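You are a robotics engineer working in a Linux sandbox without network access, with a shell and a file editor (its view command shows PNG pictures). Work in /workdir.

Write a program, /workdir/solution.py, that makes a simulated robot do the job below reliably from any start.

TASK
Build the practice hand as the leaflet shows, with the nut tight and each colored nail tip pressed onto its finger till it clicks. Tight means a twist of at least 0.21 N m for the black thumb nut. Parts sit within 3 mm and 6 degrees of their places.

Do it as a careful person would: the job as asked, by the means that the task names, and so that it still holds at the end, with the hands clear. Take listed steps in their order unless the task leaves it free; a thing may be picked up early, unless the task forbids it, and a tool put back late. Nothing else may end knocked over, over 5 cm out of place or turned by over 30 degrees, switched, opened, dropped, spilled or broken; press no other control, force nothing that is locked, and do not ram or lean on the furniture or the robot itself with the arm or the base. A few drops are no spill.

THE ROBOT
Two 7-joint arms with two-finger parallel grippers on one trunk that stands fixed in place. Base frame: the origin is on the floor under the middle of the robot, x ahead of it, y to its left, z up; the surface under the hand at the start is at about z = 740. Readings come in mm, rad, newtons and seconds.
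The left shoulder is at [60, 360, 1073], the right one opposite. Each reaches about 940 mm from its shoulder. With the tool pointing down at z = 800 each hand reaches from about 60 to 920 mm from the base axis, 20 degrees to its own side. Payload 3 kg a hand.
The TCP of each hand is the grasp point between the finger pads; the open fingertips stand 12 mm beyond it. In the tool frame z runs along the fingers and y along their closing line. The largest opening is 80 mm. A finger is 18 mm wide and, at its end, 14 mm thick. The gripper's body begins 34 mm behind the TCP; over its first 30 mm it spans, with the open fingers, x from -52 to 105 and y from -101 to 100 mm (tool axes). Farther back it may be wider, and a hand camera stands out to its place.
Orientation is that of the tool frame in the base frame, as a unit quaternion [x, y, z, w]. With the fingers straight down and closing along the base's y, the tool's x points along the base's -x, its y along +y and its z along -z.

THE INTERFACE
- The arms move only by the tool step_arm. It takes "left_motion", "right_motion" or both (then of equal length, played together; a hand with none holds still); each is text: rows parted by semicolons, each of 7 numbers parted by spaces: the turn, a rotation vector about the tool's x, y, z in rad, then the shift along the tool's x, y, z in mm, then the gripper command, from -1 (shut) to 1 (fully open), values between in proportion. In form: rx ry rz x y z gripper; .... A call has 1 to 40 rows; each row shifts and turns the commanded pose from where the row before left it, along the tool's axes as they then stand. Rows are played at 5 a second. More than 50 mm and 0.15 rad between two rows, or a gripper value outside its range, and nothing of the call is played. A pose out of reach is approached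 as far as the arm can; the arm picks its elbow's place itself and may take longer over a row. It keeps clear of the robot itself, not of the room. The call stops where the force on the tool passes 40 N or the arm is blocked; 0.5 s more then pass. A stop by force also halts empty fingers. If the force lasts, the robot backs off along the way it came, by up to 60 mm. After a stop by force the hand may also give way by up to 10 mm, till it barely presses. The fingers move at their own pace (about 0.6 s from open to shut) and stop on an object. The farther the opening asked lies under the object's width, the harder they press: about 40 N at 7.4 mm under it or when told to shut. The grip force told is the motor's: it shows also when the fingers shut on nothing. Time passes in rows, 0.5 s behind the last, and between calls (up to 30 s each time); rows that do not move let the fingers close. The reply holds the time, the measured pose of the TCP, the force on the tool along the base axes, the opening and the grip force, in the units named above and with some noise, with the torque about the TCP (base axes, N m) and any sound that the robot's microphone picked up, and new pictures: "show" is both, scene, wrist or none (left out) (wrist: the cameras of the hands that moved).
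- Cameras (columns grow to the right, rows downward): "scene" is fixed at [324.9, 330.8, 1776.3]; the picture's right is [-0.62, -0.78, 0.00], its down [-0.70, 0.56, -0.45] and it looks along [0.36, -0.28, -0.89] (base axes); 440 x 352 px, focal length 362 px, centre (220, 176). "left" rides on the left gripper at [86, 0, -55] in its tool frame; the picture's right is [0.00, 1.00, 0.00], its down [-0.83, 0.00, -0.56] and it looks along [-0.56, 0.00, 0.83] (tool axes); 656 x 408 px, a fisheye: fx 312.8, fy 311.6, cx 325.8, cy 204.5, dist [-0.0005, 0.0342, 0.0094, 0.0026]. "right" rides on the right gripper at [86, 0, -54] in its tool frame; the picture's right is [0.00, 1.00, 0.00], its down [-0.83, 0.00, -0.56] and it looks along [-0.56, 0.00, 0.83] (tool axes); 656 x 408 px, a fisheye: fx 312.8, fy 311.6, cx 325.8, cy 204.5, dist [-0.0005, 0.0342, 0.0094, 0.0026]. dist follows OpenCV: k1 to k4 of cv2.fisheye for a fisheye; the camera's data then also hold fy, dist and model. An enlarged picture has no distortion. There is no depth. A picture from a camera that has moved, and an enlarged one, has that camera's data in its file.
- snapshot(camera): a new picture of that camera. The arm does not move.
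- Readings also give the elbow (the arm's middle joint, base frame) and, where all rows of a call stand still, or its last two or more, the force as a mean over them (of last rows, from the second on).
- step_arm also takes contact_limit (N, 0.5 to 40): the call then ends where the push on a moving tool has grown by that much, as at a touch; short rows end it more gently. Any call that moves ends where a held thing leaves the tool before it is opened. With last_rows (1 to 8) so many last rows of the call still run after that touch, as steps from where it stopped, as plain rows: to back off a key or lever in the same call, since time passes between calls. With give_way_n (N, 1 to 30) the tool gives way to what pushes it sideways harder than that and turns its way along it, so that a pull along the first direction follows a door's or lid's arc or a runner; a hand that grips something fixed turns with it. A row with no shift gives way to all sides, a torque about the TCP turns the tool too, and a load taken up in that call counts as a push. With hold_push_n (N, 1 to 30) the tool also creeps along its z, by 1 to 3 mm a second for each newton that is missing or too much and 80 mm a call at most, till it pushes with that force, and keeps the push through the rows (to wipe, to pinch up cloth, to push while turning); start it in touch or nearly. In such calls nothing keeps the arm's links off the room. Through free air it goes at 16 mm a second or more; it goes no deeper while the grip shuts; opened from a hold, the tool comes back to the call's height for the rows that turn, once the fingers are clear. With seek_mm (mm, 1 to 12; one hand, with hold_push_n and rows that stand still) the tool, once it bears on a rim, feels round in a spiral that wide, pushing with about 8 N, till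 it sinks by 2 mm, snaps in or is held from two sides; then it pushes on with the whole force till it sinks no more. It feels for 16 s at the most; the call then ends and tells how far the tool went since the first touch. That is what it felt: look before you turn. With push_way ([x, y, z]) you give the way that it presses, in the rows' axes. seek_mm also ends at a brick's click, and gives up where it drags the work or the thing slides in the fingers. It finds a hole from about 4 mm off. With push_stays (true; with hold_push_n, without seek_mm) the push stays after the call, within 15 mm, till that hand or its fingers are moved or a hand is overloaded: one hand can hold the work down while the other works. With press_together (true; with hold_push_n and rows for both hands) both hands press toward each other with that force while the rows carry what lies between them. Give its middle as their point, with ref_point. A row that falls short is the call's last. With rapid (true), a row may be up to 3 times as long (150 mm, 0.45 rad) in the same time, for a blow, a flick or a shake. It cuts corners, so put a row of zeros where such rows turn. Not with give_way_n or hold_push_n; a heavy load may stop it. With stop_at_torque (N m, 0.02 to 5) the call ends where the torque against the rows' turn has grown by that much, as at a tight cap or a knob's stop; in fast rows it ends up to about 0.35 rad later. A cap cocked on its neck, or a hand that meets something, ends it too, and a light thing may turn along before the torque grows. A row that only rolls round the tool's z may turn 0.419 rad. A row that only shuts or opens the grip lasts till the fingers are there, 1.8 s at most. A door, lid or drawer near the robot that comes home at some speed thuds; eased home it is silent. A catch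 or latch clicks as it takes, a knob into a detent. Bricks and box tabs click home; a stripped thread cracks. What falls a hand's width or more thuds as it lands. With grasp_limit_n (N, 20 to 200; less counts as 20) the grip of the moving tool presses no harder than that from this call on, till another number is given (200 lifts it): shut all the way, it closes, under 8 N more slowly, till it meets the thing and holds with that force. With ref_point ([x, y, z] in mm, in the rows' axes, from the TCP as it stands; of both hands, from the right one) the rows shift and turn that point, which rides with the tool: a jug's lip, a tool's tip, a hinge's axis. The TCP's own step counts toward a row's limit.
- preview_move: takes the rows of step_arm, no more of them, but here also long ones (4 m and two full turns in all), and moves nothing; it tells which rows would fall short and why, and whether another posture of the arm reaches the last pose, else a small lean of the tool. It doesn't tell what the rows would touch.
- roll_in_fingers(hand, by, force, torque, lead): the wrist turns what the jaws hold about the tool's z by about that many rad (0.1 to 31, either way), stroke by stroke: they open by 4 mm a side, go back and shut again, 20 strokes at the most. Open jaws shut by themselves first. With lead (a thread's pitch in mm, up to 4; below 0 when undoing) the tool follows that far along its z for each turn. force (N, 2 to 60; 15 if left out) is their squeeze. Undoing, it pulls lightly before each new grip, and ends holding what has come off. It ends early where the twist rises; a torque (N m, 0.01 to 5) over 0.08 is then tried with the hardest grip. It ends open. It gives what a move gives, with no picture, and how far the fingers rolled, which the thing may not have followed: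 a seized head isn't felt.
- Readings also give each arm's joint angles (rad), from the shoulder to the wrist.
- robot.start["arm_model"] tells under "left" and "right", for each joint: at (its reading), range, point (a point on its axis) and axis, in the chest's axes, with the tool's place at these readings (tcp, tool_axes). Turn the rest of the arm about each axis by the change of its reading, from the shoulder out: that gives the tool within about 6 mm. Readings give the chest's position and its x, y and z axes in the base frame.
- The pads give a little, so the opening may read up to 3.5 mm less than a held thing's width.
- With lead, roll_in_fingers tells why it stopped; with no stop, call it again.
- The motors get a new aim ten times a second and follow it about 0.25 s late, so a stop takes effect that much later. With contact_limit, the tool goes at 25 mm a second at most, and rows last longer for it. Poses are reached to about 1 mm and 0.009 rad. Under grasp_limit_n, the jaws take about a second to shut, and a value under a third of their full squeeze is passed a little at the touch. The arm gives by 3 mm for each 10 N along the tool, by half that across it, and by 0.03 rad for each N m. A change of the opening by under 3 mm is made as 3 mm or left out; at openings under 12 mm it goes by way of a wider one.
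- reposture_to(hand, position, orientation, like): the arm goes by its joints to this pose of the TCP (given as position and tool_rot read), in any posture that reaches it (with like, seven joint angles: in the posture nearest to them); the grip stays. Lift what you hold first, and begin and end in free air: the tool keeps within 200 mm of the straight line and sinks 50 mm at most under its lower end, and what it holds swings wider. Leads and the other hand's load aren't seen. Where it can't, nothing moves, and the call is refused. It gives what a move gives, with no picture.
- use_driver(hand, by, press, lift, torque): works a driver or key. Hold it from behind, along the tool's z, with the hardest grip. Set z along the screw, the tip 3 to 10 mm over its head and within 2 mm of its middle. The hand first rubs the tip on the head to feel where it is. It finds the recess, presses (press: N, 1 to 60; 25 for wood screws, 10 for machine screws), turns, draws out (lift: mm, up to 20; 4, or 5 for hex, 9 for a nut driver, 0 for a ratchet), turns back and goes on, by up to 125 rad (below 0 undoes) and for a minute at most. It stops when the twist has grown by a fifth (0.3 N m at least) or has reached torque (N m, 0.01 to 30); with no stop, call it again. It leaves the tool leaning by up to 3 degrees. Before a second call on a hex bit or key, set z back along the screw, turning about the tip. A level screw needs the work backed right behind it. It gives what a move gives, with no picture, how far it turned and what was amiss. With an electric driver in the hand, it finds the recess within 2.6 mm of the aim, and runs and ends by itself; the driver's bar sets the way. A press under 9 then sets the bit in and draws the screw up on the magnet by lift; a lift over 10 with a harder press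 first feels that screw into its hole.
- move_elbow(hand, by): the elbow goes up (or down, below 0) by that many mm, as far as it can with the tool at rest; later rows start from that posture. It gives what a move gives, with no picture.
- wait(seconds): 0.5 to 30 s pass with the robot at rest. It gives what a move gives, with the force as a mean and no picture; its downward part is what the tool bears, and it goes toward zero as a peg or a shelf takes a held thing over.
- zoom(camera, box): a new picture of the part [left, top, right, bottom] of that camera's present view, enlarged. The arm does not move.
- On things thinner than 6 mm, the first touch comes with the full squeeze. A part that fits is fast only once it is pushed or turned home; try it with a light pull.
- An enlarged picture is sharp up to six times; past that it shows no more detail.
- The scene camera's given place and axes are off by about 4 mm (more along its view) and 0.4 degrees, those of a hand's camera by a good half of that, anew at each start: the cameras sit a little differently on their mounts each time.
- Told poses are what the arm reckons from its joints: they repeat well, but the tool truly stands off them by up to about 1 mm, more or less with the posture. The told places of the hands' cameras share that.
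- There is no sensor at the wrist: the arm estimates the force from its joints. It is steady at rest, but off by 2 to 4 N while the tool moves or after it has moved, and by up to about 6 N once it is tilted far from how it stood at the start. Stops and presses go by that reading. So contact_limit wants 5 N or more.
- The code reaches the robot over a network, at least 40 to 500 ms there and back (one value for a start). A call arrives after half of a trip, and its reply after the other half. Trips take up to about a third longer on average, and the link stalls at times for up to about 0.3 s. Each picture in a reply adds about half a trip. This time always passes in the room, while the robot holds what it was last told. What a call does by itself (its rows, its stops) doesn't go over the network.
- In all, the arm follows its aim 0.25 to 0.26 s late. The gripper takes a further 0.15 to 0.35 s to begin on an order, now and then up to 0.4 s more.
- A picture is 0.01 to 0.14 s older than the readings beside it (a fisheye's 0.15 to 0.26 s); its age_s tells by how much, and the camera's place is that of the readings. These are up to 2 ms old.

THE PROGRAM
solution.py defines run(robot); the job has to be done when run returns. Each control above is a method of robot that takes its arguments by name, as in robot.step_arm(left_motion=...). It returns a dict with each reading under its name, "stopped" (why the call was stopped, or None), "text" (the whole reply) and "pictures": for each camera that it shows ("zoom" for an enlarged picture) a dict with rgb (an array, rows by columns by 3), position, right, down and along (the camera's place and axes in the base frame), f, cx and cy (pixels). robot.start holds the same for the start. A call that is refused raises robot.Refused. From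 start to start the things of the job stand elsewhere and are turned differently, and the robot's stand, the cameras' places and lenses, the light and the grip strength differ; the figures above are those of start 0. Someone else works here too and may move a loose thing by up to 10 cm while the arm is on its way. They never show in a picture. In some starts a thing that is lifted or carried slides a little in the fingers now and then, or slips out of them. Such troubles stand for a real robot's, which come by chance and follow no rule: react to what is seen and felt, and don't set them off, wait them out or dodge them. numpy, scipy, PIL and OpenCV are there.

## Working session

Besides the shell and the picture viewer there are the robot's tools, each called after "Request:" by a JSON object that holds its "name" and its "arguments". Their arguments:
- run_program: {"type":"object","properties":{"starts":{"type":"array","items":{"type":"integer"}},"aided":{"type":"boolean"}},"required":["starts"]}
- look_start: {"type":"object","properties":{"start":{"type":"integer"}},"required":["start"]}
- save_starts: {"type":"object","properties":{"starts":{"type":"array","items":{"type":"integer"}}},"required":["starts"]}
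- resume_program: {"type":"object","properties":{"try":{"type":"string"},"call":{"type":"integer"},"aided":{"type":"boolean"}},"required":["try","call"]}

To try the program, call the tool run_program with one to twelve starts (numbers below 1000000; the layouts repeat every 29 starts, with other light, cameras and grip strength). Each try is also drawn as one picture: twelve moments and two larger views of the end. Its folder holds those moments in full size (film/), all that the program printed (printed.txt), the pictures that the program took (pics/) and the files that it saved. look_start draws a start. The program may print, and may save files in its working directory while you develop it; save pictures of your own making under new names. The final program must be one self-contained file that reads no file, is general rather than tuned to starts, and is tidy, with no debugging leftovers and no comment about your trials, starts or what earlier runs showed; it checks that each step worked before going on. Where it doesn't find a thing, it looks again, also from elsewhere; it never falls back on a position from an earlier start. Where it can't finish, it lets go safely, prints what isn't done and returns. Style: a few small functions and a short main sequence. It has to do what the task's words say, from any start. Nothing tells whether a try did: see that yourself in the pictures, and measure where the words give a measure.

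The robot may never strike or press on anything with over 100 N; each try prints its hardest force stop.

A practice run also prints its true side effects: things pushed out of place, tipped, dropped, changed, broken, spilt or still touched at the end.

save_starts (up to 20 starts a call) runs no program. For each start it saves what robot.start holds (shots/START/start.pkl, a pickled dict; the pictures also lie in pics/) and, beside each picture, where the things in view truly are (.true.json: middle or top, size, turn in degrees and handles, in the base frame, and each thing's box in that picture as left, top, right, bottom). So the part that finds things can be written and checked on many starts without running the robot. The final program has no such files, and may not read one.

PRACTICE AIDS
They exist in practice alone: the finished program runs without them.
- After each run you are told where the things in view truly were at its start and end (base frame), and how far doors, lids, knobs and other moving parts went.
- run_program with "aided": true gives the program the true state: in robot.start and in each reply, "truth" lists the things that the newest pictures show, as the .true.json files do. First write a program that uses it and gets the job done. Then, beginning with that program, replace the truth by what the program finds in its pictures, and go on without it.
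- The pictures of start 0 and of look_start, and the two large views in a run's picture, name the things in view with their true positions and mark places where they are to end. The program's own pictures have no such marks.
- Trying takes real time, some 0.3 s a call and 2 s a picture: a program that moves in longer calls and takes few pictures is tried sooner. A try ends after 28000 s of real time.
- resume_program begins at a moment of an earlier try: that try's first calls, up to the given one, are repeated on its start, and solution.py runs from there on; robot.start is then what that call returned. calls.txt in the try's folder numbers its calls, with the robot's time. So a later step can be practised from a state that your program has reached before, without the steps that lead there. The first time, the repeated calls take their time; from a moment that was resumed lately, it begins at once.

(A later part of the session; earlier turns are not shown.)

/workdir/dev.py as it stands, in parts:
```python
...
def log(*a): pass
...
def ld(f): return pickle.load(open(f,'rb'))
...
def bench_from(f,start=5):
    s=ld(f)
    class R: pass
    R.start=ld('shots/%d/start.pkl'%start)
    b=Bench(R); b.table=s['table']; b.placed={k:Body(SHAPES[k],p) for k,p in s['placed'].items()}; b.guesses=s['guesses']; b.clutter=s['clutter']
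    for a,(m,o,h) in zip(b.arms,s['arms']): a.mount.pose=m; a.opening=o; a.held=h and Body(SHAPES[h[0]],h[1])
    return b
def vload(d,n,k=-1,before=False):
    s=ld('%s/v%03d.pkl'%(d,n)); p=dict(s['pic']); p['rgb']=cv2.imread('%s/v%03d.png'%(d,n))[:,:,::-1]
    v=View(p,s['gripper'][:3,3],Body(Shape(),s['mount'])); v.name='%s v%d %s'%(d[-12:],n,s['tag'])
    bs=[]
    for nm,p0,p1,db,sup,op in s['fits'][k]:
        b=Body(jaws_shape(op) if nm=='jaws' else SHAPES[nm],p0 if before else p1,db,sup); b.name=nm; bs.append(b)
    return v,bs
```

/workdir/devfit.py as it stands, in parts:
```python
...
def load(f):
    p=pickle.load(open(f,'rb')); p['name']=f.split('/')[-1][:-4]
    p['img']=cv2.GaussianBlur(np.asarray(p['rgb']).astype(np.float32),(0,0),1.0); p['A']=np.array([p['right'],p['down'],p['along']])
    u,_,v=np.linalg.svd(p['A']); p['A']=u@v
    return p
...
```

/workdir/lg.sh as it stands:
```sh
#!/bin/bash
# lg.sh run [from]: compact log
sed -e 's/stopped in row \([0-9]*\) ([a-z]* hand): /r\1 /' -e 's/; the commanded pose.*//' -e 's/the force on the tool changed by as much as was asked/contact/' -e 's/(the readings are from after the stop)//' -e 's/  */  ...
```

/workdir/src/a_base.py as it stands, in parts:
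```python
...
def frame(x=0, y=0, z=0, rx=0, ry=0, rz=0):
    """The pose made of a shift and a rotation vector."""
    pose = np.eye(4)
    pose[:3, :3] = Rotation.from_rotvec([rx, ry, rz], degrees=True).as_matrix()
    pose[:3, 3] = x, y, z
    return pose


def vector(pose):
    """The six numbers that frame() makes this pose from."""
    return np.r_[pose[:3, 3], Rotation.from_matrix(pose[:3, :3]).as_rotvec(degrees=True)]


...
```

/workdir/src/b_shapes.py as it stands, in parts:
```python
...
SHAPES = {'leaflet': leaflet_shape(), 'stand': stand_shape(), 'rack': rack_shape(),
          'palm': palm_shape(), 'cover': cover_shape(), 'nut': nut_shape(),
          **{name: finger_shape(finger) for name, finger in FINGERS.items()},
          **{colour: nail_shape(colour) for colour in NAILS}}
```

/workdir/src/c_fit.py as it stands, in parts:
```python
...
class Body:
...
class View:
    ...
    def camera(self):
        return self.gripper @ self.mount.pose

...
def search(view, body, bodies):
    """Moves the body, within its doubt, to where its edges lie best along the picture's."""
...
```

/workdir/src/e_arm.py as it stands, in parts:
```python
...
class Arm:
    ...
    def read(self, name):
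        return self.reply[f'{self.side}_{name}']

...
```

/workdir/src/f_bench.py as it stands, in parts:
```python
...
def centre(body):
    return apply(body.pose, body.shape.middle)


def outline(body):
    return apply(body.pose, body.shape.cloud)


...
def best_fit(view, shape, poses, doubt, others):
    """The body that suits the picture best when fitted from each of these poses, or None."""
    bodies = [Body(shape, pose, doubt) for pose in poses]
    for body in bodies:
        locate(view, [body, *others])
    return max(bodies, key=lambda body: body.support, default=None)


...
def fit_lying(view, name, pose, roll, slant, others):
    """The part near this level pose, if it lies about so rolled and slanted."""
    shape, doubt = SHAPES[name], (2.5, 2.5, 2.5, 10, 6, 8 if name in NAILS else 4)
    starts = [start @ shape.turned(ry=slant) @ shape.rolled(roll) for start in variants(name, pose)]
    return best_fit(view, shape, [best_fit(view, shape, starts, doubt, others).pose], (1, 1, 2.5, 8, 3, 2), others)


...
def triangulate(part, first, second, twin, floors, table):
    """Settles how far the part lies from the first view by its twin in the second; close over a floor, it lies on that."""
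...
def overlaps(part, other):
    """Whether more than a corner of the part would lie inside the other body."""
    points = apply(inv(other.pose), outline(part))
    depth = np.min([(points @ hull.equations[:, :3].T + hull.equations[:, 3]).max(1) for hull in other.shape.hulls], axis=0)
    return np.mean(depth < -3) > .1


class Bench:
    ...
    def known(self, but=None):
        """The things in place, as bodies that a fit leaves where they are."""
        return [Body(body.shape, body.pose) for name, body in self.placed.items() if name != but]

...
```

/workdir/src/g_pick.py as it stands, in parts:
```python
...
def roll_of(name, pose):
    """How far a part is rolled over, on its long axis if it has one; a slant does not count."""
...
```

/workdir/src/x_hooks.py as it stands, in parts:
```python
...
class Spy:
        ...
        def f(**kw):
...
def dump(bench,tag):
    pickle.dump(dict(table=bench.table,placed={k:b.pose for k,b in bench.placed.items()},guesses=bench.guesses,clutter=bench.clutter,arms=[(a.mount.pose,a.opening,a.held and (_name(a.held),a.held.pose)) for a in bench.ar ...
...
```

Request:
{"name": "run_program", "arguments": {"starts": [126,125,128,122], "aided": true}}

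```text
start 126: the program ran to its end; ended at 653 s after 282 calls; force stops 0; side effects: none; picture: runs/045_start126/film.png
truly, at the start (base frame, mm): practice hand palm middle [498.0, 152.0, 749.0], turned -96.0 degrees; practice hand cover middle [632.0, 358.0, 746.0], turned 167.0 degrees; practice thumb middle [661.0, -223.0, 749.0], turned 146.0 degrees; practice index finger middle [446.0, -338.0, 749.0], turned -103.0 degrees; practice middle finger middle [587.0, -279.0, 749.0], turned -21.0 degrees; practice ring finger middle [535.0, -172.0, 749.0], turned -107.0 degrees; practice little finger middle [773.0, -237.0, 749.0], turned -98.0 degrees; black thumb nut middle [679.0, 141.0, 748.0], turned 73.0 degrees; teal nail tip middle [802.0, 104.0, 762.0], turned -90.0 degrees; red nail tip middle [801.0, 239.0, 762.0], turned -90.0 degrees; pink nail tip middle [801.0, 149.0, 762.0], turned -90.0 degrees; purple nail tip middle [802.0, 59.0, 762.0], turned -90.0 degrees; orange nail tip middle [801.0, 194.0, 762.0], turned -90.0 degrees; nail tip holder middle [803.0, 149.0, 751.0], turned -90.0 degrees
truly, at the end (base frame, mm): practice hand palm middle [498.0, 152.0, 749.0], turned -96.0 degrees; practice hand cover middle [632.0, 358.0, 746.0], turned 167.0 degrees; practice thumb middle [661.0, -223.0, 749.0], turned 146.0 degrees; practice index finger middle [446.0, -338.0, 749.0], turned -103.0 degrees; practice middle finger middle [587.0, -279.0, 749.0], turned -21.0 degrees; practice ring finger middle [535.0, -172.0, 749.0], turned -107.0 degrees; practice little finger middle [773.0, -237.0, 749.0], turned -98.0 degrees; black thumb nut middle [679.0, 141.0, 748.0], turned 73.0 degrees; teal nail tip middle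 [802.0, 104.0, 762.0], turned -90.0 degrees; red nail tip middle [442.0, -15.0, 744.0], turned -90.0 degrees; pink nail tip middle [496.0, -40.0, 749.0], turned -90.0 degrees; purple nail tip middle [496.0, -85.0, 749.0], turned -89.0 degrees; orange nail tip middle [801.0, 194.0, 762.0], turned -90.0 degrees
recovered red
FAILED purple Failed('there is no way to get at it') @ run:1670 > insist:1543 > pick:1365 > draw_out:1301
FAILED pink Failed('there is no way to get at it') @ run:1670 > insist:1543 > pick:1365 > draw_out:1301

start 125: the program ran to its end; ended at 1757 s after 711 calls; force stops 1, the hardest at 40 N; side effects: none; picture: runs/045_start125/film.png
truly, at the start (base frame, mm): practice hand palm middle [500.0, 156.0, 749.0], turned 34.0 degrees; practice hand cover middle [464.0, 300.0, 746.0], turned -21.0 degrees; practice thumb middle [467.0, -228.0, 749.0], turned 14.0 degrees; practice index finger middle [640.0, -466.0, 749.0], turned -96.0 degrees; practice middle finger middle [750.0, -168.0, 749.0], turned 14.0 degrees; practice ring finger middle [722.0, -285.0, 749.0], turned 42.0 degrees; practice little finger middle [510.0, -394.0, 749.0], turned -111.0 degrees; black thumb nut middle [626.0, 89.0, 748.0], turned 68.0 degrees; teal nail tip middle [750.0, 152.0, 762.0], turned -99.0 degrees; red nail tip middle [771.0, 286.0, 762.0], turned -99.0 degrees; pink nail tip middle [757.0, 197.0, 762.0], turned -99.0 degrees; purple nail tip middle [744.0, 108.0, 762.0], turned -99.0 degrees; orange nail tip middle [764.0, 241.0, 762.0], turned -99.0 degrees; nail tip holder middle [759.0, 196.0, 751.0], turned -99.0 degrees; leaflet middle [905.0, -161.0, 873.0], turned -90.0 degrees
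truly, at the end (base frame, mm): practice hand palm middle [500.0, 156.0, 749.0], turned 34.0 degrees; practice hand cover middle [464.0, 300.0, 746.0], turned -21.0 degrees; practice thumb middle [467.0, -228.0, 749.0], turned 14.0 degrees; practice index finger middle [640.0, -466.0, 749.0], turned -96.0 degrees; practice middle finger middle [614.0, -275.0, 749.0], turned 0.0 degrees; practice ring finger middle [722.0, -285.0, 749.0], turned 42.0 degrees; practice little finger middle [510.0, -394.0, 749.0], turned -111.0 degrees; black thumb nut middle [626.0, 89.0, 748.0], turned 68.0 degrees; teal nail tip middle [750.0, 152.0, 762.0], turned -99.0 degrees; red nail tip middle [494.0, -43.0, 748.0], turned -89.0 degrees; pink nail tip middle [442.0, -14.0, 744.0], turned -91.0 degrees; purple nail tip middle [442.0, -130.0, 744.0], turned -90.0 degrees; orange nail tip middle [764.0, 241.0, 762.0], turned -99.0 degrees
red: the jaws did not get it; looking for it again
red: the jaws did not get it; looking for it again
red: the jaws did not get it; looking for it again
red: the jaws did not get it; looking for it again
FAILED red Failed('there is no way to take it') @ run:1670 > insist:1543 > pick:1366
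recovered purple
recovered pink

start 128: the program ran to its end; ended at 668 s after 289 calls; force stops 0; side effects: none; picture: runs/045_start128/film.png
truly, at the start (base frame, mm): practice hand palm middle [705.0, 173.0, 749.0], turned 65.0 degrees; practice hand cover middle [633.0, 309.0, 746.0], turned 16.0 degrees; practice thumb middle [716.0, -270.0, 749.0], turned 135.0 degrees; practice index finger middle [798.0, -269.0, 749.0], turned 156.0 degrees; practice middle finger middle [758.0, -397.0, 749.0], turned 82.0 degrees; practice ring finger middle [819.0, -155.0, 749.0], turned 142.0 degrees; practice little finger middle [650.0, -402.0, 749.0], turned 76.0 degrees; black thumb nut middle [736.0, 408.0, 748.0], turned -90.0 degrees; teal nail tip middle [825.0, 200.0, 762.0], turned -91.0 degrees; red nail tip middle [826.0, 335.0, 762.0], turned -91.0 degrees; pink nail tip middle [825.0, 245.0, 762.0], turned -91.0 degrees; purple nail tip middle [824.0, 155.0, 762.0], turned -91.0 degrees; orange nail tip middle [826.0, 290.0, 762.0], turned -91.0 degrees; leaflet middle [1014.0, -77.0, 873.0], turned -93.0 degrees
truly, at the end (base frame, mm): practice hand palm middle [705.0, 173.0, 749.0], turned 65.0 degrees; practice hand cover middle [633.0, 309.0, 746.0], turned 16.0 degrees; practice thumb middle [716.0, -270.0, 749.0], turned 135.0 degrees; practice index finger middle [798.0, -269.0, 749.0], turned 156.0 degrees; practice middle finger middle [758.0, -397.0, 749.0], turned 82.0 degrees; practice ring finger middle [643.0, -217.0, 749.0], turned 150.0 degrees; practice little finger middle [650.0, -402.0, 749.0], turned 76.0 degrees; black thumb nut middle [736.0, 408.0, 748.0], turned -90.0 degrees; teal nail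 tip middle [825.0, 200.0, 762.0], turned -91.0 degrees; red nail tip middle [528.0, 72.0, 744.0], turned -89.0 degrees; pink nail tip middle [558.0, -15.0, 744.0], turned -89.0 degrees; purple nail tip middle [528.0, -73.0, 744.0], turned -90.0 degrees; orange nail tip middle [826.0, 290.0, 762.0], turned -91.0 degrees
recovered red
recovered purple
recovered pink

start 122: the program ran to its end; ended at 1082 s after 486 calls; force stops 0; side effects: none; picture: runs/045_start122/film.png
truly, at the start (base frame, mm): practice hand palm middle [847.0, 301.0, 749.0], turned -90.0 degrees; practice hand cover middle [620.0, 372.0, 746.0], turned -56.0 degrees; practice thumb middle [798.0, 111.0, 749.0], turned 46.0 degrees; practice index finger middle [473.0, -44.0, 749.0], turned -62.0 degrees; practice middle finger middle [554.0, -340.0, 749.0], turned 143.0 degrees; practice ring finger middle [588.0, -206.0, 749.0], turned -124.0 degrees; practice little finger middle [786.0, -133.0, 749.0], turned 76.0 degrees; black thumb nut middle [749.0, 438.0, 748.0], turned 171.0 degrees; teal nail tip middle [736.0, 234.0, 762.0], turned -97.0 degrees; red nail tip middle [753.0, 368.0, 762.0], turned -97.0 degrees; pink nail tip middle [741.0, 278.0, 762.0], turned -97.0 degrees; purple nail tip middle [730.0, 189.0, 762.0], turned -97.0 degrees; orange nail tip middle [747.0, 323.0, 762.0], turned -97.0 degrees; nail tip holder middle [743.0, 278.0, 751.0], turned -97.0 degrees
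truly, at the end (base frame, mm): practice hand palm middle [847.0, 301.0, 749.0], turned -90.0 degrees; practice hand cover middle [620.0, 372.0, 746.0], turned -56.0 degrees; practice thumb middle [615.0, 218.0, 749.0], turned -30.0 degrees; practice index finger middle [473.0, -44.0, 749.0], turned -62.0 degrees; practice middle finger middle [554.0, -340.0, 749.0], turned 143.0 degrees; practice ring finger middle [588.0, -206.0, 749.0], turned -124.0 degrees; practice little finger middle [786.0, -133.0, 749.0], turned 76.0 degrees; black thumb nut middle [749.0, 438.0, 748.0], turned 171.0 degrees; teal nail tip middle [736.0, 234.0, 762.0], turned -97.0 degrees; red nail tip middle [499.0, 43.0, 744.0], turned -90.0 degrees; pink nail tip middle [441.0, 15.0, 744.0], turned -90.0 degrees; purple nail tip middle [500.0, -102.0, 744.0], turned -90.0 degrees; orange nail tip middle [747.0, 323.0, 762.0], turned -97.0 degrees
recovered red
recovered purple
pink: the jaws did not get it; looking for it again
recovered pink
```

```bash
cd /workdir; for s in 126 125 128 122; do echo == $s; ./lg.sh 045_start$s | grep -E "INJECT|FAILED|DRAG|EXC|TRANSFER|HAND|force on|EXAMINE|RECOV|touch|LOST" | cut -c1-150 | head -64; done
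```

```text
== 126
[30] INJECT red [503.16 4.89 754.05 0.02 0.02 -1.01]
[39] EXAMINE red [503.67 2.19 740. -0.05 -0.04 -12.18] sup 0.86 0.97 ['stand']
[39] EXAMINE red [500.93 4.66 748.22 -22.17 -49.67 -5.73] sup 0.97 0.83 []
[61] EXAMINE red [502.98 3.16 744.94 -9.69 -13.04 -10.11] sup 0.97 0.99 []
[61] DRAG red left press 2 pose [488.97 4.88 763.92 0. 0. 0. ] way [-40. 0. 0.] margin 3.3
[63] touch [ 0.03 -0.18 2.28]
[72] EXAMINE red [502.11 3.82 745.86 -5.98 -16.3 -7.5 ] sup 0.97 0.98 []
[72] DRAG red left press 2 pose [487.91 5.03 764.58 0. 0. 0. ] way [-40. 0. 0.] margin 3.3
[74] touch [ 0.49 -0.23 1.22]
[83] EXAMINE red [502.25 3.6 745.12 -11.11 -13.54 -8.43] sup 0.92 0.97 []
[83] DRAG red left press 2 pose [488.19 5.19 764.06 0. 0. 0. ] way [-20. 34.64 0. ] margin 3.3
[85] touch [-0.09 -0.09 1.74]
[94] EXAMINE red [501.49 4.8 745.74 -5.02 -33.77 0.43] sup 0.94 0.92 []
[94] EXAMINE red [500.51 6. 747.33 0.68 -40.38 6.46] sup 0.89 0.96 []
[101] EXAMINE red [502.52 3.25 740. -0.05 -0.06 -10.37] sup 0.87 0.98 []
[101] DRAG red left press 2 pose [489.15 4.43 759.78 0. 0. 0. ] way [-20. 34.64 0. ] margin 3.3
[103] touch [0.55 0.47 6.82]
[111] EXAMINE red [501.03 4.58 745.42 -3.69 -15.2 -7.43] sup 0.94 0.95 []
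[111] DRAG red left press 2 pose [486.85 5.67 764.22 0. 0. 0. ] way [-20. -34.64 0. ] margin 3.3
[113] touch [0.15 0.13 1.28]
[123] EXAMINE red [501.58 5.58 744.61 11.21 -11.99 3.12] sup 0.90 0.98 []
[123] DRAG red left press 2 pose [487.48 4.62 763.71 0. 0. 0. ] way [-20. -34.64 0. ] margin 3.3
[126] touch [0.12 0.08 1.79]
[136] EXAMINE red [500.86 3.96 745.36 10.77 -14.53 1.33] sup 0.89 0.99 []
[136] DRAG red left press 2 pose [486.65 3.26 764.26 0. 0. 0. ] way [-40. 0. 0.] margin 3.3
[139] touch [ 0.25 -0.06 1.14]
[148] EXAMINE red [496.26 2.9 739.98 0. -0. -1.47] sup 1.00 0.99 []
[148] TRANSFER red left roll 0 grip [-9. 0. 12.5 0. 0. 0. ] there [ 0. 0. 1. 0. -0. -0.] open 30
[166] EXAMINE red [447.76 14.67 739.98 -0. 0. 0. ] sup 0.99 1.00 []
[173] RECOVERED red
[190] INJECT purple [502.98 -84.74 754.01 0.02 0.02 2.26]
[200] EXAMINE purple [505.86 -82.51 739.99 0.03 -0.03 9.4 ] sup 0.86 0.93 ['stand']
[200] EXAMINE purple [502.7 -84.99 748.37 21.98 -52.46 2.66] sup 0.94 0.93 []
[223] EXAMINE purple [ 989.59 -532.37 740.21 -29.07 8.46 -123.82] sup 0.62 0.66 []
[223] EXAMINE purple [ 987.23 -529.01 759.16 -54.63 -92.74 -20.29] sup 0.52 0.48 []
[224] EXAMINE purple [1002.64 -541.48 739.99 0. 0.09 -47.36] sup 0.60 0.62 []
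[224] EXAMINE purple [ 997.48 -542.18 742.1 -41.05 -64.81 -115.66] sup 0.62 0.70 []
[232] EXAMINE purple [ 986.13 -528.55 744.69 22.92 24.97 129.96] sup 0.77 0.65 []
[232] EXC Failed('there is no way to get at it') @ run:1670 > insist:1543 > pick:1365 > draw_out:1301
[247] INJECT pink [503.85 -39.71 754.03 0.02 0.02 2.58]
[258] EXAMINE pink [504.55 -36.51 740. 0.04 -0.05 7.5 ] sup 0.90 0.99 ['stand']
[258] EXAMINE pink [501.03 -39.12 748.56 21.71 -50.94 0.7 ] sup 0.97 0.91 []
[281] EXAMINE pink [ 955.78 -455.62 782.86 -17.18 4.23 -100.28] sup 0.65 0.72 []
[281] EXC Failed('there is no way to get at it') @ run:1670 > insist:1543 > pick:1365 > draw_out:1301
== 125
[20] TRANSFER middle right roll 0 grip [-13.9 0.53 13.89 14.07 9.37 178.73] there [ 0.47 0.31 2.95 -0. 0. 0. ] open 31
[47] INJECT red [503.81 -45. 753.72 0.01 -0.05 -0.08]
[57] EXAMINE red [506.54 -42.06 742.56 9.35 -6.22 7.14] sup 0.94 0.97 ['stand']
[57] EXAMINE red [499.78 -46.82 755.31 18.32 -51.19 0.3 ] sup 0.94 0.91 []
[57] TRANSFER red left roll 0 grip [ -7.9 -0. 12.41 14.12 -0. 179.45] there [-2.63 -1.37 2.77 2.35 0. 14.82] open 35
[67] LOST red the jaws did not get it
[75] EXAMINE red [509.48 -40.18 744.45 20.53 -8.48 11.4 ] sup 0.93 0.97 ['stand']
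[75] EXAMINE red [502.59 -45.12 756.15 22.55 -54.74 3.96] sup 0.92 0.93 []
[75] DRAG red left press 2 pose [488.84 -45.74 773.33 0. 0. 0. ] way [-40. 0. 0.] margin 3.3
[78] touch [-0.64 -0.36 -3.53]
[89] EXAMINE red [ 506.56 -42.53 750.46 -163.93 -12.19 -26.03] sup 0.73 0.76 []
[89] DRAG red left press 2 pose [494.57 -42.26 761.97 0. 0. 0. ] way [-40. 0. 0.] margin 3.3
[92] touch [0.43 0.06 6.83]
[101] EXAMINE red [ 506.81 -43.08 750.47 -164.61 -10.9 -26.49] sup 0.84 0.76 []
[101] DRAG red left press 2 pose [494.84 -42.76 761.96 0. 0. 0. ] way [-40. 0. 0.] margin 3.3
[104] touch [0.26 0.26 7.04]
[113] EXAMINE red [ 506.66 -43.01 750.6 -164.15 -10.58 -27.23] sup 0.86 0.76 []
[113] DRAG red left press 2 pose [494.74 -42.63 762.06 0. 0. 0. ] way [-20. -34.64 0. ] margin 3.3
[116] touch [-0.04 0.43 6.64]
[125] EXAMINE red [508.55 -39.68 743.9 18.76 -6.67 14.6 ] sup 0.89 0.98 ['stand']
[125] EXAMINE red [502.33 -46.23 755.74 25.14 -52.44 2.99] sup 0.91 1.00 []
[125] DRAG red left press 2 pose [488.46 -46.8 773.2 0. 0. 0. ] way [-40. 0. 0.] margin 3.3
[128] touch [-0.06 0.6 -4.3 ]
[138] EXAMINE red [509.59 -41.37 745.52 11.22 -15. 7.54] sup 0.92 1.00 ['stand']
[138] EXAMINE red [501.48 -45.62 756.56 20.35 -57.45 2.9 ] sup 0.94 0.97 []
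[138] DRAG red left press 2 pose [487.85 -46.04 775.74 0. 0. 0. ] way [-20. 34.64 0. ] margin 3.3
[141] touch [-0.15 -0.26 -3.64]
[151] EXAMINE red [ 507.2 -42.77 749.14 -172.22 -7.59 -19.64] sup 0.85 0.87 []
[151] DRAG red left press 2 pose [494.76 -42.79 760.79 0. 0. 0. ] way [-20. -34.64 0. ] margin 3.3
[154] touch [ 0.74 -0.21 8.41]
[164] EXAMINE red [509.52 -40.09 743.53 11.52 -8.27 12.8 ] sup 0.95 1.00 ['stand']
[164] EXAMINE red [502.9 -46.54 755.93 28.34 -53.1 4.07] sup 0.91 0.92 []
[164] DRAG red left press 2 pose [489.1 -47.23 773.28 0. 0. 0. ] way [-20. 34.64 0. ] margin 3.3
[167] touch [-0.2 -0.17 -4.08]
[177] EXAMINE red [ 507.31 -43.02 749.03 -172.1 -7.89 -18.05] sup 0.86 0.77 []
[177] DRAG red left press 2 pose [495.01 -44.87 760.75 0. 0. 15. ] way [-20. 34.64 0. ] margin 3.3
[180] touch [1.09 1.87 9.15]
[189] EXAMINE red [509.36 -42.48 744.06 0.92 -11.99 4.1 ] sup 0.97 0.98 ['stand']
[189] EXAMINE red [501.33 -44.86 756.56 8.67 -55.86 1.63] sup 0.96 0.91 []
[197] left {} t 502.4 [489.9, -46.0, 764.3] F [-0.7, -0.1, 0.1] w 0.0 STOP r1 the force on the tool passed its limit at 40 N 
[199] LOST red the jaws did not get it
[207] EXAMINE red [506.27 -41.48 746.79 0.1 -0.07 9.66] sup 0.82 0.93 []
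[207] DRAG red left press 2 pose [492.88 -42.56 766.56 0. 0. 0. ] way [-40. 0. 0.] margin 3.3
[210] touch [0.42 0.06 1.34]
[220] EXAMINE red [ 506.42 -42.19 750.57 -163.01 -8.59 -26.79] sup 0.83 0.75 []
[220] DRAG red left press 2 pose [494.71 -43.39 762.1 0. 0. 15. ] way [-20. 34.64 0. ] margin 3.3
[223] touch [-0.21 -0.31 6.6 ]
[232] EXAMINE red [505.88 -41.18 736.3 -23.61 18.74 17.79] sup 0.93 0.88 ['stand']
[232] EXAMINE red [507.01 -43.15 748.77 -23.03 -41.28 -12.66] sup 0.96 0.95 []
[239] EXAMINE red [509.34 -39.38 743.18 12.38 -7.36 8.26] sup 0.92 1.00 ['stand']
[239] EXAMINE red [503.51 -44.74 754.73 -10.67 -46.12 -12.67] sup 0.91 0.96 []
[239] TRANSFER red left roll 0 grip [ -8.63 -0. 12.49 4.71 -0. 179.94] there [-2.08 0.24 2.15 -0. -0. 0. ] open 30
[249] LOST red the jaws did not get it
[257] EXAMINE red [509.91 -43.16 743.09 7.33 -8.25 8.34] sup 0.97 0.98 ['stand']
[257] EXAMINE red [502.41 -47.82 756.1 16.53 -54.73 1.52] sup 0.95 0.96 []
[257] TRANSFER red left roll 0 grip [ -1.19 -0. 12.26 23.49 -0. 178.46] there [-2.56 -0.92 2.93 -0. 0. -0. ] open 30
[267] LOST red the jaws did not get it
[275] EXAMINE red [ 504.36 -44.16 751.28 -161.42 -7.12 -31.47] sup 0.92 0.81 []
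[275] DRAG red left press 2 pose [492.74 -43.32 763.27 0. 0. 0. ] way [-40. 0. 0.] margin 3.3
[278] touch [-0.14 0.32 4.33]
[288] EXAMINE red [508.2 -41.26 743.17 6.22 -8.85 5.53] sup 0.90 0.97 ['stand']
[288] EXAMINE red [500.35 -45.48 755.9 25.33 -53.23 3.33] sup 0.93 0.92 []
[288] DRAG red left press 2 pose [486.52 -46.07 773.26 0. 0. 0. ] way [-20. -34.64 0. ] margin 3.3
[291] touch [ 0.08 0.87 -4.46]
== 128
[25] TRANSFER ring right roll 0 grip [-15. 0. 14. 0. 0. 180.] there [ 0. 0. 0. 0. -0. -0.] open 31
[51] INJECT red [603.79 4.82 754.28 0.01 -0.01 -2.17]
[60] EXAMINE red [604.71 2.58 744.36 -8.04 -10.69 -9.44] sup 0.99 0.97 []
[60] DRAG red left press 2 pose [590.78 4.15 763.54 0. 0. 0. ] way [-40. 0. 0.] margin 3.3
[62] touch [-0.38 0.65 -3.74]
[71] EXAMINE red [553.07 79.28 740.29 -0. 0. 2.18] sup 0.96 1.00 []
[78] RECOVERED red
[95] INJECT purple [603.82 -85.34 754.27 0.01 -0.01 -3.61]
[105] EXAMINE purple [603.37 -84.4 744.1 24.41 -3.44 3.26] sup 0.96 0.96 []
[105] DRAG purple left press 2 pose [589.74 -86.25 764.24 0. 0. 0. ] way [-40. 0. 0.] margin 3.3
[108] touch [-0.54 -0.35 2.36]
[118] EXAMINE purple [604.08 -85.55 745.1 10.37 -12.98 -0.63] sup 0.94 0.96 []
[118] TRANSFER purple left roll 0 grip [ -8.27 -0. 12.46 9.42 -0. 179.75] there [ -0.58 -0.71 4.88 -1.57 0. -14.92] open 28
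[139] EXAMINE purple [557.37 -72.49 740.29 -0. 0. 2.07] sup 0.99 1.00 []
[147] RECOVERED purple
[165] INJECT pink [603.45 -39.86 754.27 0.01 -0.01 0.64]
[175] EXAMINE pink [603.98 -36.78 740.31 0.07 -0.07 6.73] sup 0.88 0.92 ['stand']
[175] EXAMINE pink [600.2 -39.67 749.44 22.44 -50.73 -0.36] sup 0.94 0.93 []
[210] EXAMINE pink [602.92 -37.71 743.83 11.44 -8.37 5.63] sup 0.99 1.00 []
[210] DRAG pink left press 2 pose [589.03 -39.02 763.18 0. 0. 0. ] way [-38.64 -10.35 0. ] margin 3.3
[213] touch [1.37 0.02 3.82]
[223] EXAMINE pink [602.94 -38.33 744.53 8.01 -11.32 4.07] sup 0.89 0.98 []
[223] DRAG pink left press 2 pose [588.88 -39.25 763.68 0. 0. 0. ] way [-38.64 -10.35 0. ] margin 3.3
[226] touch [0.42 0.45 3.22]
[236] EXAMINE pink [601.36 -38.16 745.24 25.92 -8.16 8.07] sup 0.86 0.93 []
[236] DRAG pink left press 2 pose [587.61 -40.52 764.73 0. 0. 0. ] way [-10.35 -38.64 0. ] margin 3.3
[239] touch [1.39 1.02 1.77]
[249] EXAMINE pink [601.18 -42.71 745.1 7.51 -13.17 4.63] sup 0.94 0.98 []
[249] DRAG pink left press 2 pose [587.05 -43.65 764.1 0. 0. 0. ] way [-40. 0. 0.] margin 3.3
[253] touch [-0.85 0.65 1.7 ]
[263] EXAMINE pink [600.05 -44.27 747.21 0.08 -19.87 0.11] sup 0.98 1.00 []
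[263] DRAG pink left press 2 pose [585.66 -44.28 765.61 0. 0. 0. ] way [-40. 0. 0.] margin 3.3
[266] touch [ 0.24 0.28 -0.11]
[276] EXAMINE pink [596.85 -44.23 740.29 0. 0. -0.46] sup 1.00 1.00 []
[284] RECOVERED pink
== 122
[19] TRANSFER thumb left roll 0 grip [-30. 0. 14. 0. 0. 180.] there [0. 0. 0. 0. 0. 0.] open 33
[43] INJECT red [554.31 54.56 754.01 0.01 -0.02 -4.58]
[52] EXAMINE red [552.1 55.08 745.37 -0.07 -0.09 -7.51] sup 0.86 0.99 []
[52] DRAG red left press 2 pose [538.68 55.94 765.15 0. 0. 0. ] way [-40. 0. 0.] margin 3.3
[54] touch [0.72 0.26 1.15]
[63] EXAMINE red [553.6 54.81 745.37 -8.17 -14.68 -3.83] sup 0.96 0.97 []
[63] DRAG red left press 2 pose [539.4 55.7 764.26 0. 0. 0. ] way [-40. 0. 0.] margin 3.3
[65] touch [ 1. -0.1 2.74]
[74] EXAMINE red [553.36 54.34 745.33 -11.49 -14.3 -4.13] sup 0.94 0.96 []
[74] DRAG red left press 2 pose [539.2 55.43 764.24 0. 0. 0. ] way [-20. 34.64 0. ] margin 3.3
[76] touch [-0.4 -0.13 1.76]
[85] EXAMINE red [552.42 55.57 744.84 -14.81 -11.84 -6.44] sup 0.90 0.98 []
[85] DRAG red left press 2 pose [538.4 57.13 763.88 0. 0. 0. ] way [-20. -34.64 0. ] margin 3.3
[87] touch [-0.3 0.17 1.92]
[96] EXAMINE red [550.19 55.3 749.56 170.84 -4.09 19.98] sup 0.90 0.84 []
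[96] DRAG red left press 2 pose [537.76 54.94 761.32 0. 0. 0. ] way [-40. 0. 0.] margin 3.3
[98] touch [0.44 0.86 4.88]
[107] EXAMINE red [551.77 54.51 744.86 -8.05 -13.17 -3.77] sup 0.96 0.98 []
[107] DRAG red left press 2 pose [537.63 55.4 763.86 0. 0. 0. ] way [-20. 34.64 0. ] margin 3.3
[109] touch [0.57 0. 2.44]
[118] EXAMINE red [547.49 56.34 740.05 -0. -0. -0.72] sup 0.99 1.00 []
[118] DRAG red left press 2 pose [534.01 56.43 759.83 0. 0. 0. ] way [-40. 0. 0.] margin 3.3
[120] touch [ 0.19 -0.53 -0.13]
[129] EXAMINE red [530.91 54.84 740.05 0. 0. -1.54] sup 1.00 1.00 []
[136] RECOVERED red
[153] INJECT purple [553.55 -34.58 754. 0.01 -0.02 3.1 ]
[163] EXAMINE purple [556.12 -32.63 740.06 -0. -0.02 9.58] sup 0.88 0.93 ['stand']
[163] EXAMINE purple [551.69 -36.03 750.79 21.68 -53.57 2.36] sup 0.90 0.95 []
[186] EXAMINE purple [ 552.5 -35.28 749.39 -167.31 -8.85 -15.95] sup 0.85 0.83 []
[186] DRAG purple left press 2 pose [545.28 -35.03 763.09 -55.62 0. 171.19] way [-28.28 28.28 0. ] margin 3.3
[189] touch [0.42 0.13 4.71]
[199] EXAMINE purple [557.02 -33.81 740.09 0.07 -0.1 5.69] sup 0.85 0.96 ['stand']
[199] EXAMINE purple [552.65 -35.42 748.91 12.28 -58.41 2.09] sup 0.96 0.94 []
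[206] EXAMINE purple [556.05 -32.33 740.09 0.06 -0.11 10.26] sup 0.90 0.93 ['stand']
[206] EXAMINE purple [552.35 -35.33 749.66 22.03 -53.2 3.11] sup 0.90 0.93 []
[213] EXAMINE purple [556.04 -31.39 740.08 0.09 -0.08 11.29] sup 0.86 0.96 ['stand']
[213] EXAMINE purple [548.93 -37.61 755.6 18.99 -51.38 0.92] sup 0.86 0.96 []
[213] DRAG purple left press 2 pose [534.94 -37.9 773.19 0. 0. 0. ] way [-28.28 -28.28 0. ] margin 3.3
[216] touch [ 0.06 -0.2 -4.09]
[226] EXAMINE purple [554.91 -33.13 745.58 15.75 -13.4 8.61] sup 0.87 0.98 []
[226] DRAG purple left press 2 pose [540.89 -34.96 764.47 0. 0. 0. ] way [-34.64 -20. 0. ] margin 3.3
[229] touch [ 0.51 -0.04 2.83]
[239] EXAMINE purple [554.97 -33.68 745.38 16.14 -12.78 7.56] sup 0.87 0.96 []
[239] DRAG purple left press 2 pose [540.94 -35.41 764.31 0. 0. 0. ] way [-34.64 -20. 0. ] margin 3.3
[242] touch [ 1.76 -0.39 3.59]
[252] EXAMINE purple [554.8 -34.38 745.37 10.15 -14.16 5.87] sup 0.92 0.98 []
[252] DRAG purple left press 2 pose [545.19 -37.02 765.84 -4.71 17.59 29.75] way [-28.28 28.28 0. ] margin 3.3
[255] touch [0.71 0.52 4.46]
[265] EXAMINE purple [547.01 -32.04 740.05 0. 0. -0.07] sup 0.99 0.99 []
[265] DRAG purple left press 2 pose [533.54 -32.03 759.83 0. 0. 0. ] way [-28.28 -28.28 0. ] margin 3.3
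[268] touch [ 0.76 -0.47 -0.03]
[278] EXAMINE purple [536.71 -47.36 740.05 0. 0. -1.32] sup 0.99 1.00 []
[287] RECOVERED purple
[303] INJECT pink [553.85 9.91 754.01 0.01 -0.02 -1.49]
[312] EXAMINE pink [554.77 10.43 747.52 -7.29 -21.16 -2.93] sup 0.99 0.99 []
[312] DRAG pink left press 2 pose [540.37 11.12 765.82 0. 0. 0. ] way [-40. 0. 0.] margin 3.3
[314] touch [-0.77 0.48 0.58]
[323] EXAMINE pink [556.38 9.52 745.15 -8.36 -13.93 -4.8 ] sup 0.97 0.98 []
[323] DRAG pink left press 2 pose [542.23 10.54 764.09 0. 0. 0. ] way [-40. 0. 0.] margin 3.3
[325] touch [0.27 0.06 3.61]
[334] EXAMINE pink [555.45 9.55 745.82 -7.58 -16. -3.98] sup 0.97 0.96 []
[334] DRAG pink left press 2 pose [545.73 8.99 766.15 -4.71 17.59 29.75] way [-20. 34.64 0. ] margin 3.3
[336] touch [-0.13 -0.09 3.75]
[346] EXAMINE pink [556.19 16.09 740.08 -0.1 -0.05 -9.88] sup 0.72 0.94 ['stand']
```

```bash
cd /workdir && cat > t48.py <<'EOF'
from dev import *
import dev,re
dev._name=lambda b:''
def gather():
    out=[]
    for d in sorted(glob.glob('runs/04[2-5]_*')):
        L=open(d+'/log.txt').read().split('\n'); state='cal'; lastv=None; seen=set()
        for i,l in enumerate(L):
            m=re.search(r'STATE (\w+)',l)
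            if m: state=m.group(1)
            m=re.search(r'best v(\d+) (red|teal|orange|purple|pink) of 5 ',l)
            if m and 'colour' in L[i-1] and int(m.group(1)) not in seen:
                n=int(m.group(1)); seen.add(n)
                t=next((x for x in L[i:i+5] if 'TRUTH' in x),None); e=next((x for x in L[i:i+5] if 'EXAMINE' in x),None)
                if not t or not e: continue
                mm=re.search(r'tilt (\d+) true (\[.*?\]) (\S+) (\[.*?\])',t); err=np.array(re.search(r'mine-true \[(.*?)\]',t).group(1).split(),float)
                if norm(err)>25: continue
                s=[float(x) for x in re.search(r'sup (\S+) (\S+)',e).groups()]
                out.append(dict(d=d,state=state,name=m.group(2),n=n,tilt=int(mm.group(1)),c=eval(mm.group(2)),ft=eval(mm.group(4)),prod=s[0]*s[1]*e.endswith('[]')))
    return out
def go(c):
    b=bench_from('%s/state_%s.pkl'%(c['d'],c['state'])); name=c['name']
    near,bs=vload(c['d'],c['n']-1,0,True); again,bs2=vload(c['d'],c['n'],0,True)
    _,last=vload(c['d'],c['n'],0,True)
    first=Body(SHAPES[name],last[0].pose); 
    # support of the first reading in the near view
    s=ld('%s/v%03d.pkl'%(c['d'],c['n']-1)); sup=[f[0][4] for f in s['fits'] if np.allclose(f[0][2],first.pose,atol=1e-6)]
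    if not sup: return None
    first.support=sup[0]; hid=bs[2:]; hid2=bs2[1:]
    pose=frame(*centre(first)-first.shape.middle); roll=roll_of(name,first.pose)
    floors=np.vstack([outline(body) for thing, body in b.placed.items() if thing in ('stand','rack')])
    res=[]
    for key,part in [('first',first)]+[((r,sl),fit_lying(near,name,pose,r,sl,hid)) for r in (0,180) for sl in (25,-25,65,-65)]:
        sight=centre(part)-near.camera[:3,3]
        twin=best_fit(again,part.shape,[frame(*share*sight)@part.pose for share in (0,-.06,.06,-.12,.12)],(3,3,3,2,2,2),hid2)
        triangulate(part,near,again,twin,floors,b.table)
        poss=outline(part)[:,2].min()>b.table-4 and not any(overlaps(part,body) for body in b.known())
        o=outline(part)
        res.append(dict(key=key,s=(part.support,twin.support),poss=poss,tilt=np.degrees(np.arccos(part.pose[2,2])),ft=(o[:,2].min(),o[:,2].max()),c=(o.min(0)+o.max(0))/2,pose=part.pose,turn=norm(vector(inv(part.pose)@twin.pose)[3:])))
    return c,roll,res
if __name__=='__main__':
    cs=gather(); print(len(cs),sum(c['prod']<.93 for c in cs),flush=True)
    r=np.random.default_rng(0)
    A=[c for c in cs if c['prod']<.95 and c['d'][5:8] in('044','045')]; B=[c for c in cs if c['prod']<.95 and c['d'][5:8] not in('044','045')]
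    print(len(A),len(B),flush=True)
    sel=[A[i] for i in r.permutation(len(A))[:20]]+[B[i] for i in r.permutation(len(B))[:26]]
    sel=[sel[i] for i in r.permutation(len(sel))]
    from multiprocessing import Pool
    out=[]; t=time.time()
    for x in Pool(2).imap_unordered(go,sel):
        if x: out.append(x); pickle.dump(out,open('t48.pkl','wb'))
        if time.time()-t>520: break
    print(len(out))
EOF
export OMP_NUM_THREADS=1 OPENBLAS_NUM_THREADS=1; time python3 t48.py
```

```text
430 171
99 108
46
real	7m37.105s
user	14m14.748s
sys	0m36.809s
```

```bash
cd /workdir && cat > t49.py <<'EOF'
import pickle,numpy as np
np.set_printoptions(precision=1,suppress=True,linewidth=200)
R=pickle.load(open('t48.pkl','rb'))
def good(c,r): return abs(r['tilt']-c['tilt'])<14 and abs(r['ft'][1]-c['ft'][1])<3.2 and np.linalg.norm(r['c'][:2]-c['c'][:2])<4.5
def m(r): return r['s'][0]*r['s'][1]*r['poss']
pol={}
def old(c,roll,res):
    if m(res[0])>.42: return res[0]
def cur(c,roll,res):
    if m(res[0])>.42: return res[0]
    r=max((r for r in res[1:] if abs(r['key'][1])==65),key=lambda r:r['s'][0]); return r if m(r)>.42 else None
def mk(th,pen,penroll):
    def f(c,roll,res):
        if m(res[0])>th: return res[0]
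        sc=[m(res[0])]+[m(r)-pen-penroll*(r['key'][0]!=roll) for r in res[1:]]
        k=int(np.argmax(sc)); return res[k] if sc[k]>.42 else None
    return f
pol={'old':old,'cur':cur,**{'%.2f %.2f %.2f'%a:mk(*a) for a in [(.9,0,0),(.9,.04,0),(.9,.04,.05),(.9,.04,1),(.95,0,0),(.95,.02,0),(.95,.04,0),(.95,.04,.05),(.95,.02,.05),(.95,.08,0),(.95,.04,1)]}}
for k,f in pol.items():
    o=[f(*x) for x in R]; print(k,'good',sum(r is not None and good(x[0],r) for r,x in zip(o,R)),'bad',sum(r is not None and not good(x[0],r) for r,x in zip(o,R)),'none',sum(r is None for r in o))
for c,roll,res in sorted(R,key=lambda x:x[0]['tilt']):
    print(c['d'][5:],c['n'],c['name'][:3],'tilt',c['tilt'],'roll',roll,'|',' '.join('%s%.2f/%d'%('*' if good(c,r) else ' ',m(r),r['tilt']) for r in res))
EOF
python3 t49.py
```

```text
old good 13 bad 16 none 17
cur good 23 bad 19 none 4
0.90 0.00 0.00 good 36 bad 10 none 0
0.90 0.04 0.00 good 35 bad 11 none 0
0.90 0.04 0.05 good 35 bad 11 none 0
0.90 0.04 1.00 good 33 bad 13 none 0
0.95 0.00 0.00 good 38 bad 8 none 0
0.95 0.02 0.00 good 37 bad 9 none 0
0.95 0.04 0.00 good 36 bad 10 none 0
0.95 0.04 0.05 good 36 bad 10 none 0
0.95 0.02 0.05 good 37 bad 9 none 0
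0.95 0.08 0.00 good 33 bad 13 none 0
0.95 0.04 1.00 good 34 bad 12 none 0
042_start114 66 red tilt 0 roll 0 | *0.90/0  0.00/33  0.90/24  0.00/67  0.00/56  0.00/162  0.00/162  0.00/101  0.00/106
042_start115 124 pur tilt 0 roll 0 | *0.91/0 *0.95/4  0.00/16  0.00/58  0.00/48  0.00/154  0.00/147  0.00/113  0.00/105
042_start110 76 red tilt 0 roll 0 | *0.92/0 *0.91/5  0.83/12  0.00/56  0.00/56  0.57/178  0.54/144  0.00/117  0.00/112
042_start117 102 tea tilt 0 roll 0 | *0.94/0 *0.94/4  0.00/14  0.58/57  0.00/56  0.00/147  0.60/156  0.00/113  0.00/112
045_start125 109 pur tilt 22 roll 0 | *0.89/22  0.00/27 *0.90/20  0.00/60  0.00/60  0.00/131  0.70/155  0.00/109  0.68/123
042_start114 98 ora tilt 22 roll 0 |  0.89/12  0.00/28 *0.91/16  0.46/68  0.00/59  0.36/139  0.64/156  0.00/120  0.00/121
044_start126 28 pur tilt 23 roll 0 |  0.92/17  0.00/28 *0.91/22  0.70/61  0.86/43  0.59/160  0.71/153  0.50/106  0.76/127
045_start125 78 red tilt 24 roll 180 |  0.70/164  0.97/9  0.95/16  0.00/79  0.00/53  0.56/172  0.71/162  0.00/118  0.00/130
045_start125 97 pur tilt 24 roll 0 |  0.86/16  0.00/22 *0.94/21  0.51/67  0.85/59  0.00/166  0.73/157  0.00/114  0.00/107
045_start125 118 pin tilt 25 roll 0 |  0.00/11  0.00/7 *0.78/32  0.00/79  0.86/56  0.00/166  0.73/153  0.42/103  0.82/130
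045_start125 87 pur tilt 25 roll 0 |  0.00/0  0.00/10 *0.97/24  0.66/74  0.00/47  0.68/165  0.78/130  0.00/117  0.71/123
045_start126 58 pin tilt 25 roll 0 |  0.00/0  0.00/7 *0.96/33  0.00/79  0.00/55  0.56/165  0.76/145  0.00/95  0.00/121
045_start125 120 pin tilt 25 roll 0 | *0.92/22 *0.68/13 *0.97/22  0.72/84  0.92/50  0.42/139  0.69/155  0.00/100  0.71/123
045_start128 26 pur tilt 25 roll 0 |  0.92/24  0.00/28 *0.99/23  0.00/73  0.86/44  0.70/162  0.80/155  0.00/117  0.00/129
045_start122 36 pur tilt 26 roll 0 |  0.00/0  0.00/8 *0.95/22  0.00/76  0.00/57  0.65/167  0.81/141  0.00/124  0.77/125
045_start122 72 pin tilt 26 roll 0 |  0.00/0  0.00/6 *0.97/34  0.00/67  0.00/55  0.64/165  0.82/147  0.40/104  0.00/130
045_start122 74 pin tilt 26 roll 0 |  0.92/23  0.64/16  0.80/47  0.54/76  0.80/55  0.00/158  0.73/156  0.40/98  0.77/130
044_start126 49 pin tilt 27 roll 0 |  0.92/19  0.00/24  0.97/20  0.47/66  0.00/60  0.00/154  0.77/153  0.00/108  0.00/124
044_start126 61 pin tilt 27 roll 0 |  0.93/17  0.00/9  0.96/20  0.65/72  0.00/60  0.00/155  0.67/147  0.00/103  0.00/124
043_start126 101 pur tilt 27 roll 0 |  0.77/18  1.00/26 *0.52/28  0.57/44  0.46/69  0.88/142  0.68/142  0.00/102  0.00/110
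044_start126 47 pin tilt 27 roll 0 |  0.88/19  0.00/23 *0.95/22  0.62/62  0.00/60  0.00/154  0.67/147  0.00/100  0.00/125
044_start126 53 pin tilt 27 roll 0 | *0.91/22  0.73/22 *0.93/21  0.67/71  0.90/58  0.63/163  0.68/147  0.53/106  0.80/125
044_start126 45 pin tilt 28 roll 0 |  0.90/20  0.00/17 *0.94/21  0.51/68  0.91/58  0.56/162  0.61/147  0.00/98  0.80/125
044_start126 43 pin tilt 28 roll 0 |  0.88/0  0.00/9 *0.96/29  0.00/62  0.83/55  0.00/162  0.73/155  0.43/102  0.79/130
045_start125 42 red tilt 30 roll 0 |  0.76/0  0.00/10 *0.92/36  0.45/66  0.88/58  0.00/156  0.76/146  0.72/123  0.81/127
043_start129 132 pur tilt 64 roll 0 |  0.00/0  0.00/11  0.00/37  0.00/87 *0.99/65  0.00/172  0.00/154  0.56/113  0.69/110
043_start129 134 pur tilt 64 roll 0 |  0.00/0  0.00/17  0.00/36 *0.57/73 *0.99/64  0.00/171  0.00/157  0.00/112  0.72/115
043_start129 120 pur tilt 64 roll 0 |  0.00/0  0.00/19  0.00/21  0.00/68 *1.00/65  0.00/168  0.00/158  0.57/111  0.71/115
043_start129 125 pur tilt 64 roll 0 |  0.00/0  0.00/15  0.00/18  0.00/78 *0.99/64  0.00/163  0.00/153  0.56/111  0.71/115
043_start129 118 pur tilt 64 roll 0 |  0.00/0  0.00/12  0.00/25  0.00/67 *0.99/64  0.00/165  0.00/154  0.70/103  0.68/115
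044_start129 26 pur tilt 70 roll 0 |  0.00/0  0.00/16  0.00/14  0.00/82 *0.99/70  0.00/164  0.00/162  0.63/113  0.64/107
042_start117 152 pin tilt 71 roll 0 |  0.00/0  0.00/36  0.56/34  0.00/84 *0.99/72  0.00/158  0.42/162  0.00/121  0.00/101
043_start124 130 pin tilt 71 roll 0 |  0.00/33  0.00/36  0.57/38 *0.94/65  0.00/63  0.00/152  0.00/122  0.72/88  0.37/98
043_start124 128 pin tilt 71 roll 0 |  0.00/41  0.00/31  0.00/40 *0.99/70  0.71/66  0.00/170  0.00/156  0.77/86  0.00/94
042_start117 184 pin tilt 71 roll 0 |  0.00/18  0.00/24  0.00/37  0.00/68 *1.00/72  0.00/157  0.00/156  0.79/110  0.54/113
042_start117 168 pin tilt 71 roll 0 |  0.00/12  0.00/16  0.00/25  0.00/62 *0.99/72  0.00/165  0.00/139  0.00/115  0.46/87
043_start123 149 pur tilt 128 roll 180 |  0.55/143  0.80/27  0.00/41  0.00/72  0.00/57  0.53/142  0.00/127  0.00/118  0.00/114
043_start122 153 pin tilt 133 roll 0 |  0.52/29  0.37/31  0.00/44  0.75/52  0.60/46 *0.99/132  0.00/143  0.35/110  0.00/110
043_start129 79 ora tilt 140 roll 0 |  0.80/20  0.74/31  0.00/29  0.41/70  0.00/85 *1.00/140  0.00/143  0.64/116  0.50/93
043_start127 100 ora tilt 146 roll 180 |  0.00/146  0.85/28  0.00/31  0.62/42  0.00/74 *0.96/146  0.00/164  0.67/132  0.00/110
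043_start126 85 ora tilt 180 roll 180 | *0.93/179  0.73/22  0.58/18  0.46/85  0.00/77  0.66/170  0.43/162  0.00/104  0.33/106
042_start119 81 red tilt 180 roll 180 | *0.88/179  0.61/6  0.61/1  0.00/48  0.00/57 *0.88/178 *0.90/178  0.00/116  0.31/110
042_start121 76 tea tilt 180 roll 180 | *0.94/179  0.56/34  0.53/29  0.00/63  0.00/67 *0.95/178  0.00/157  0.00/113  0.00/117
042_start115 98 ora tilt 180 roll 180 | *0.90/179  0.73/11  0.59/13  0.00/63  0.00/71 *0.91/178 *0.90/178  0.21/101  0.00/119
043_start129 89 ora tilt 180 roll 180 | *0.94/179  0.77/17  0.51/23  0.00/63  0.00/61 *0.95/177 *0.93/178  0.40/124  0.00/103
043_start125 101 ora tilt 180 roll 180 | *0.93/179  0.66/12  0.44/28  0.00/61  0.00/75  0.59/168  0.43/160  0.32/110  0.00/111
```

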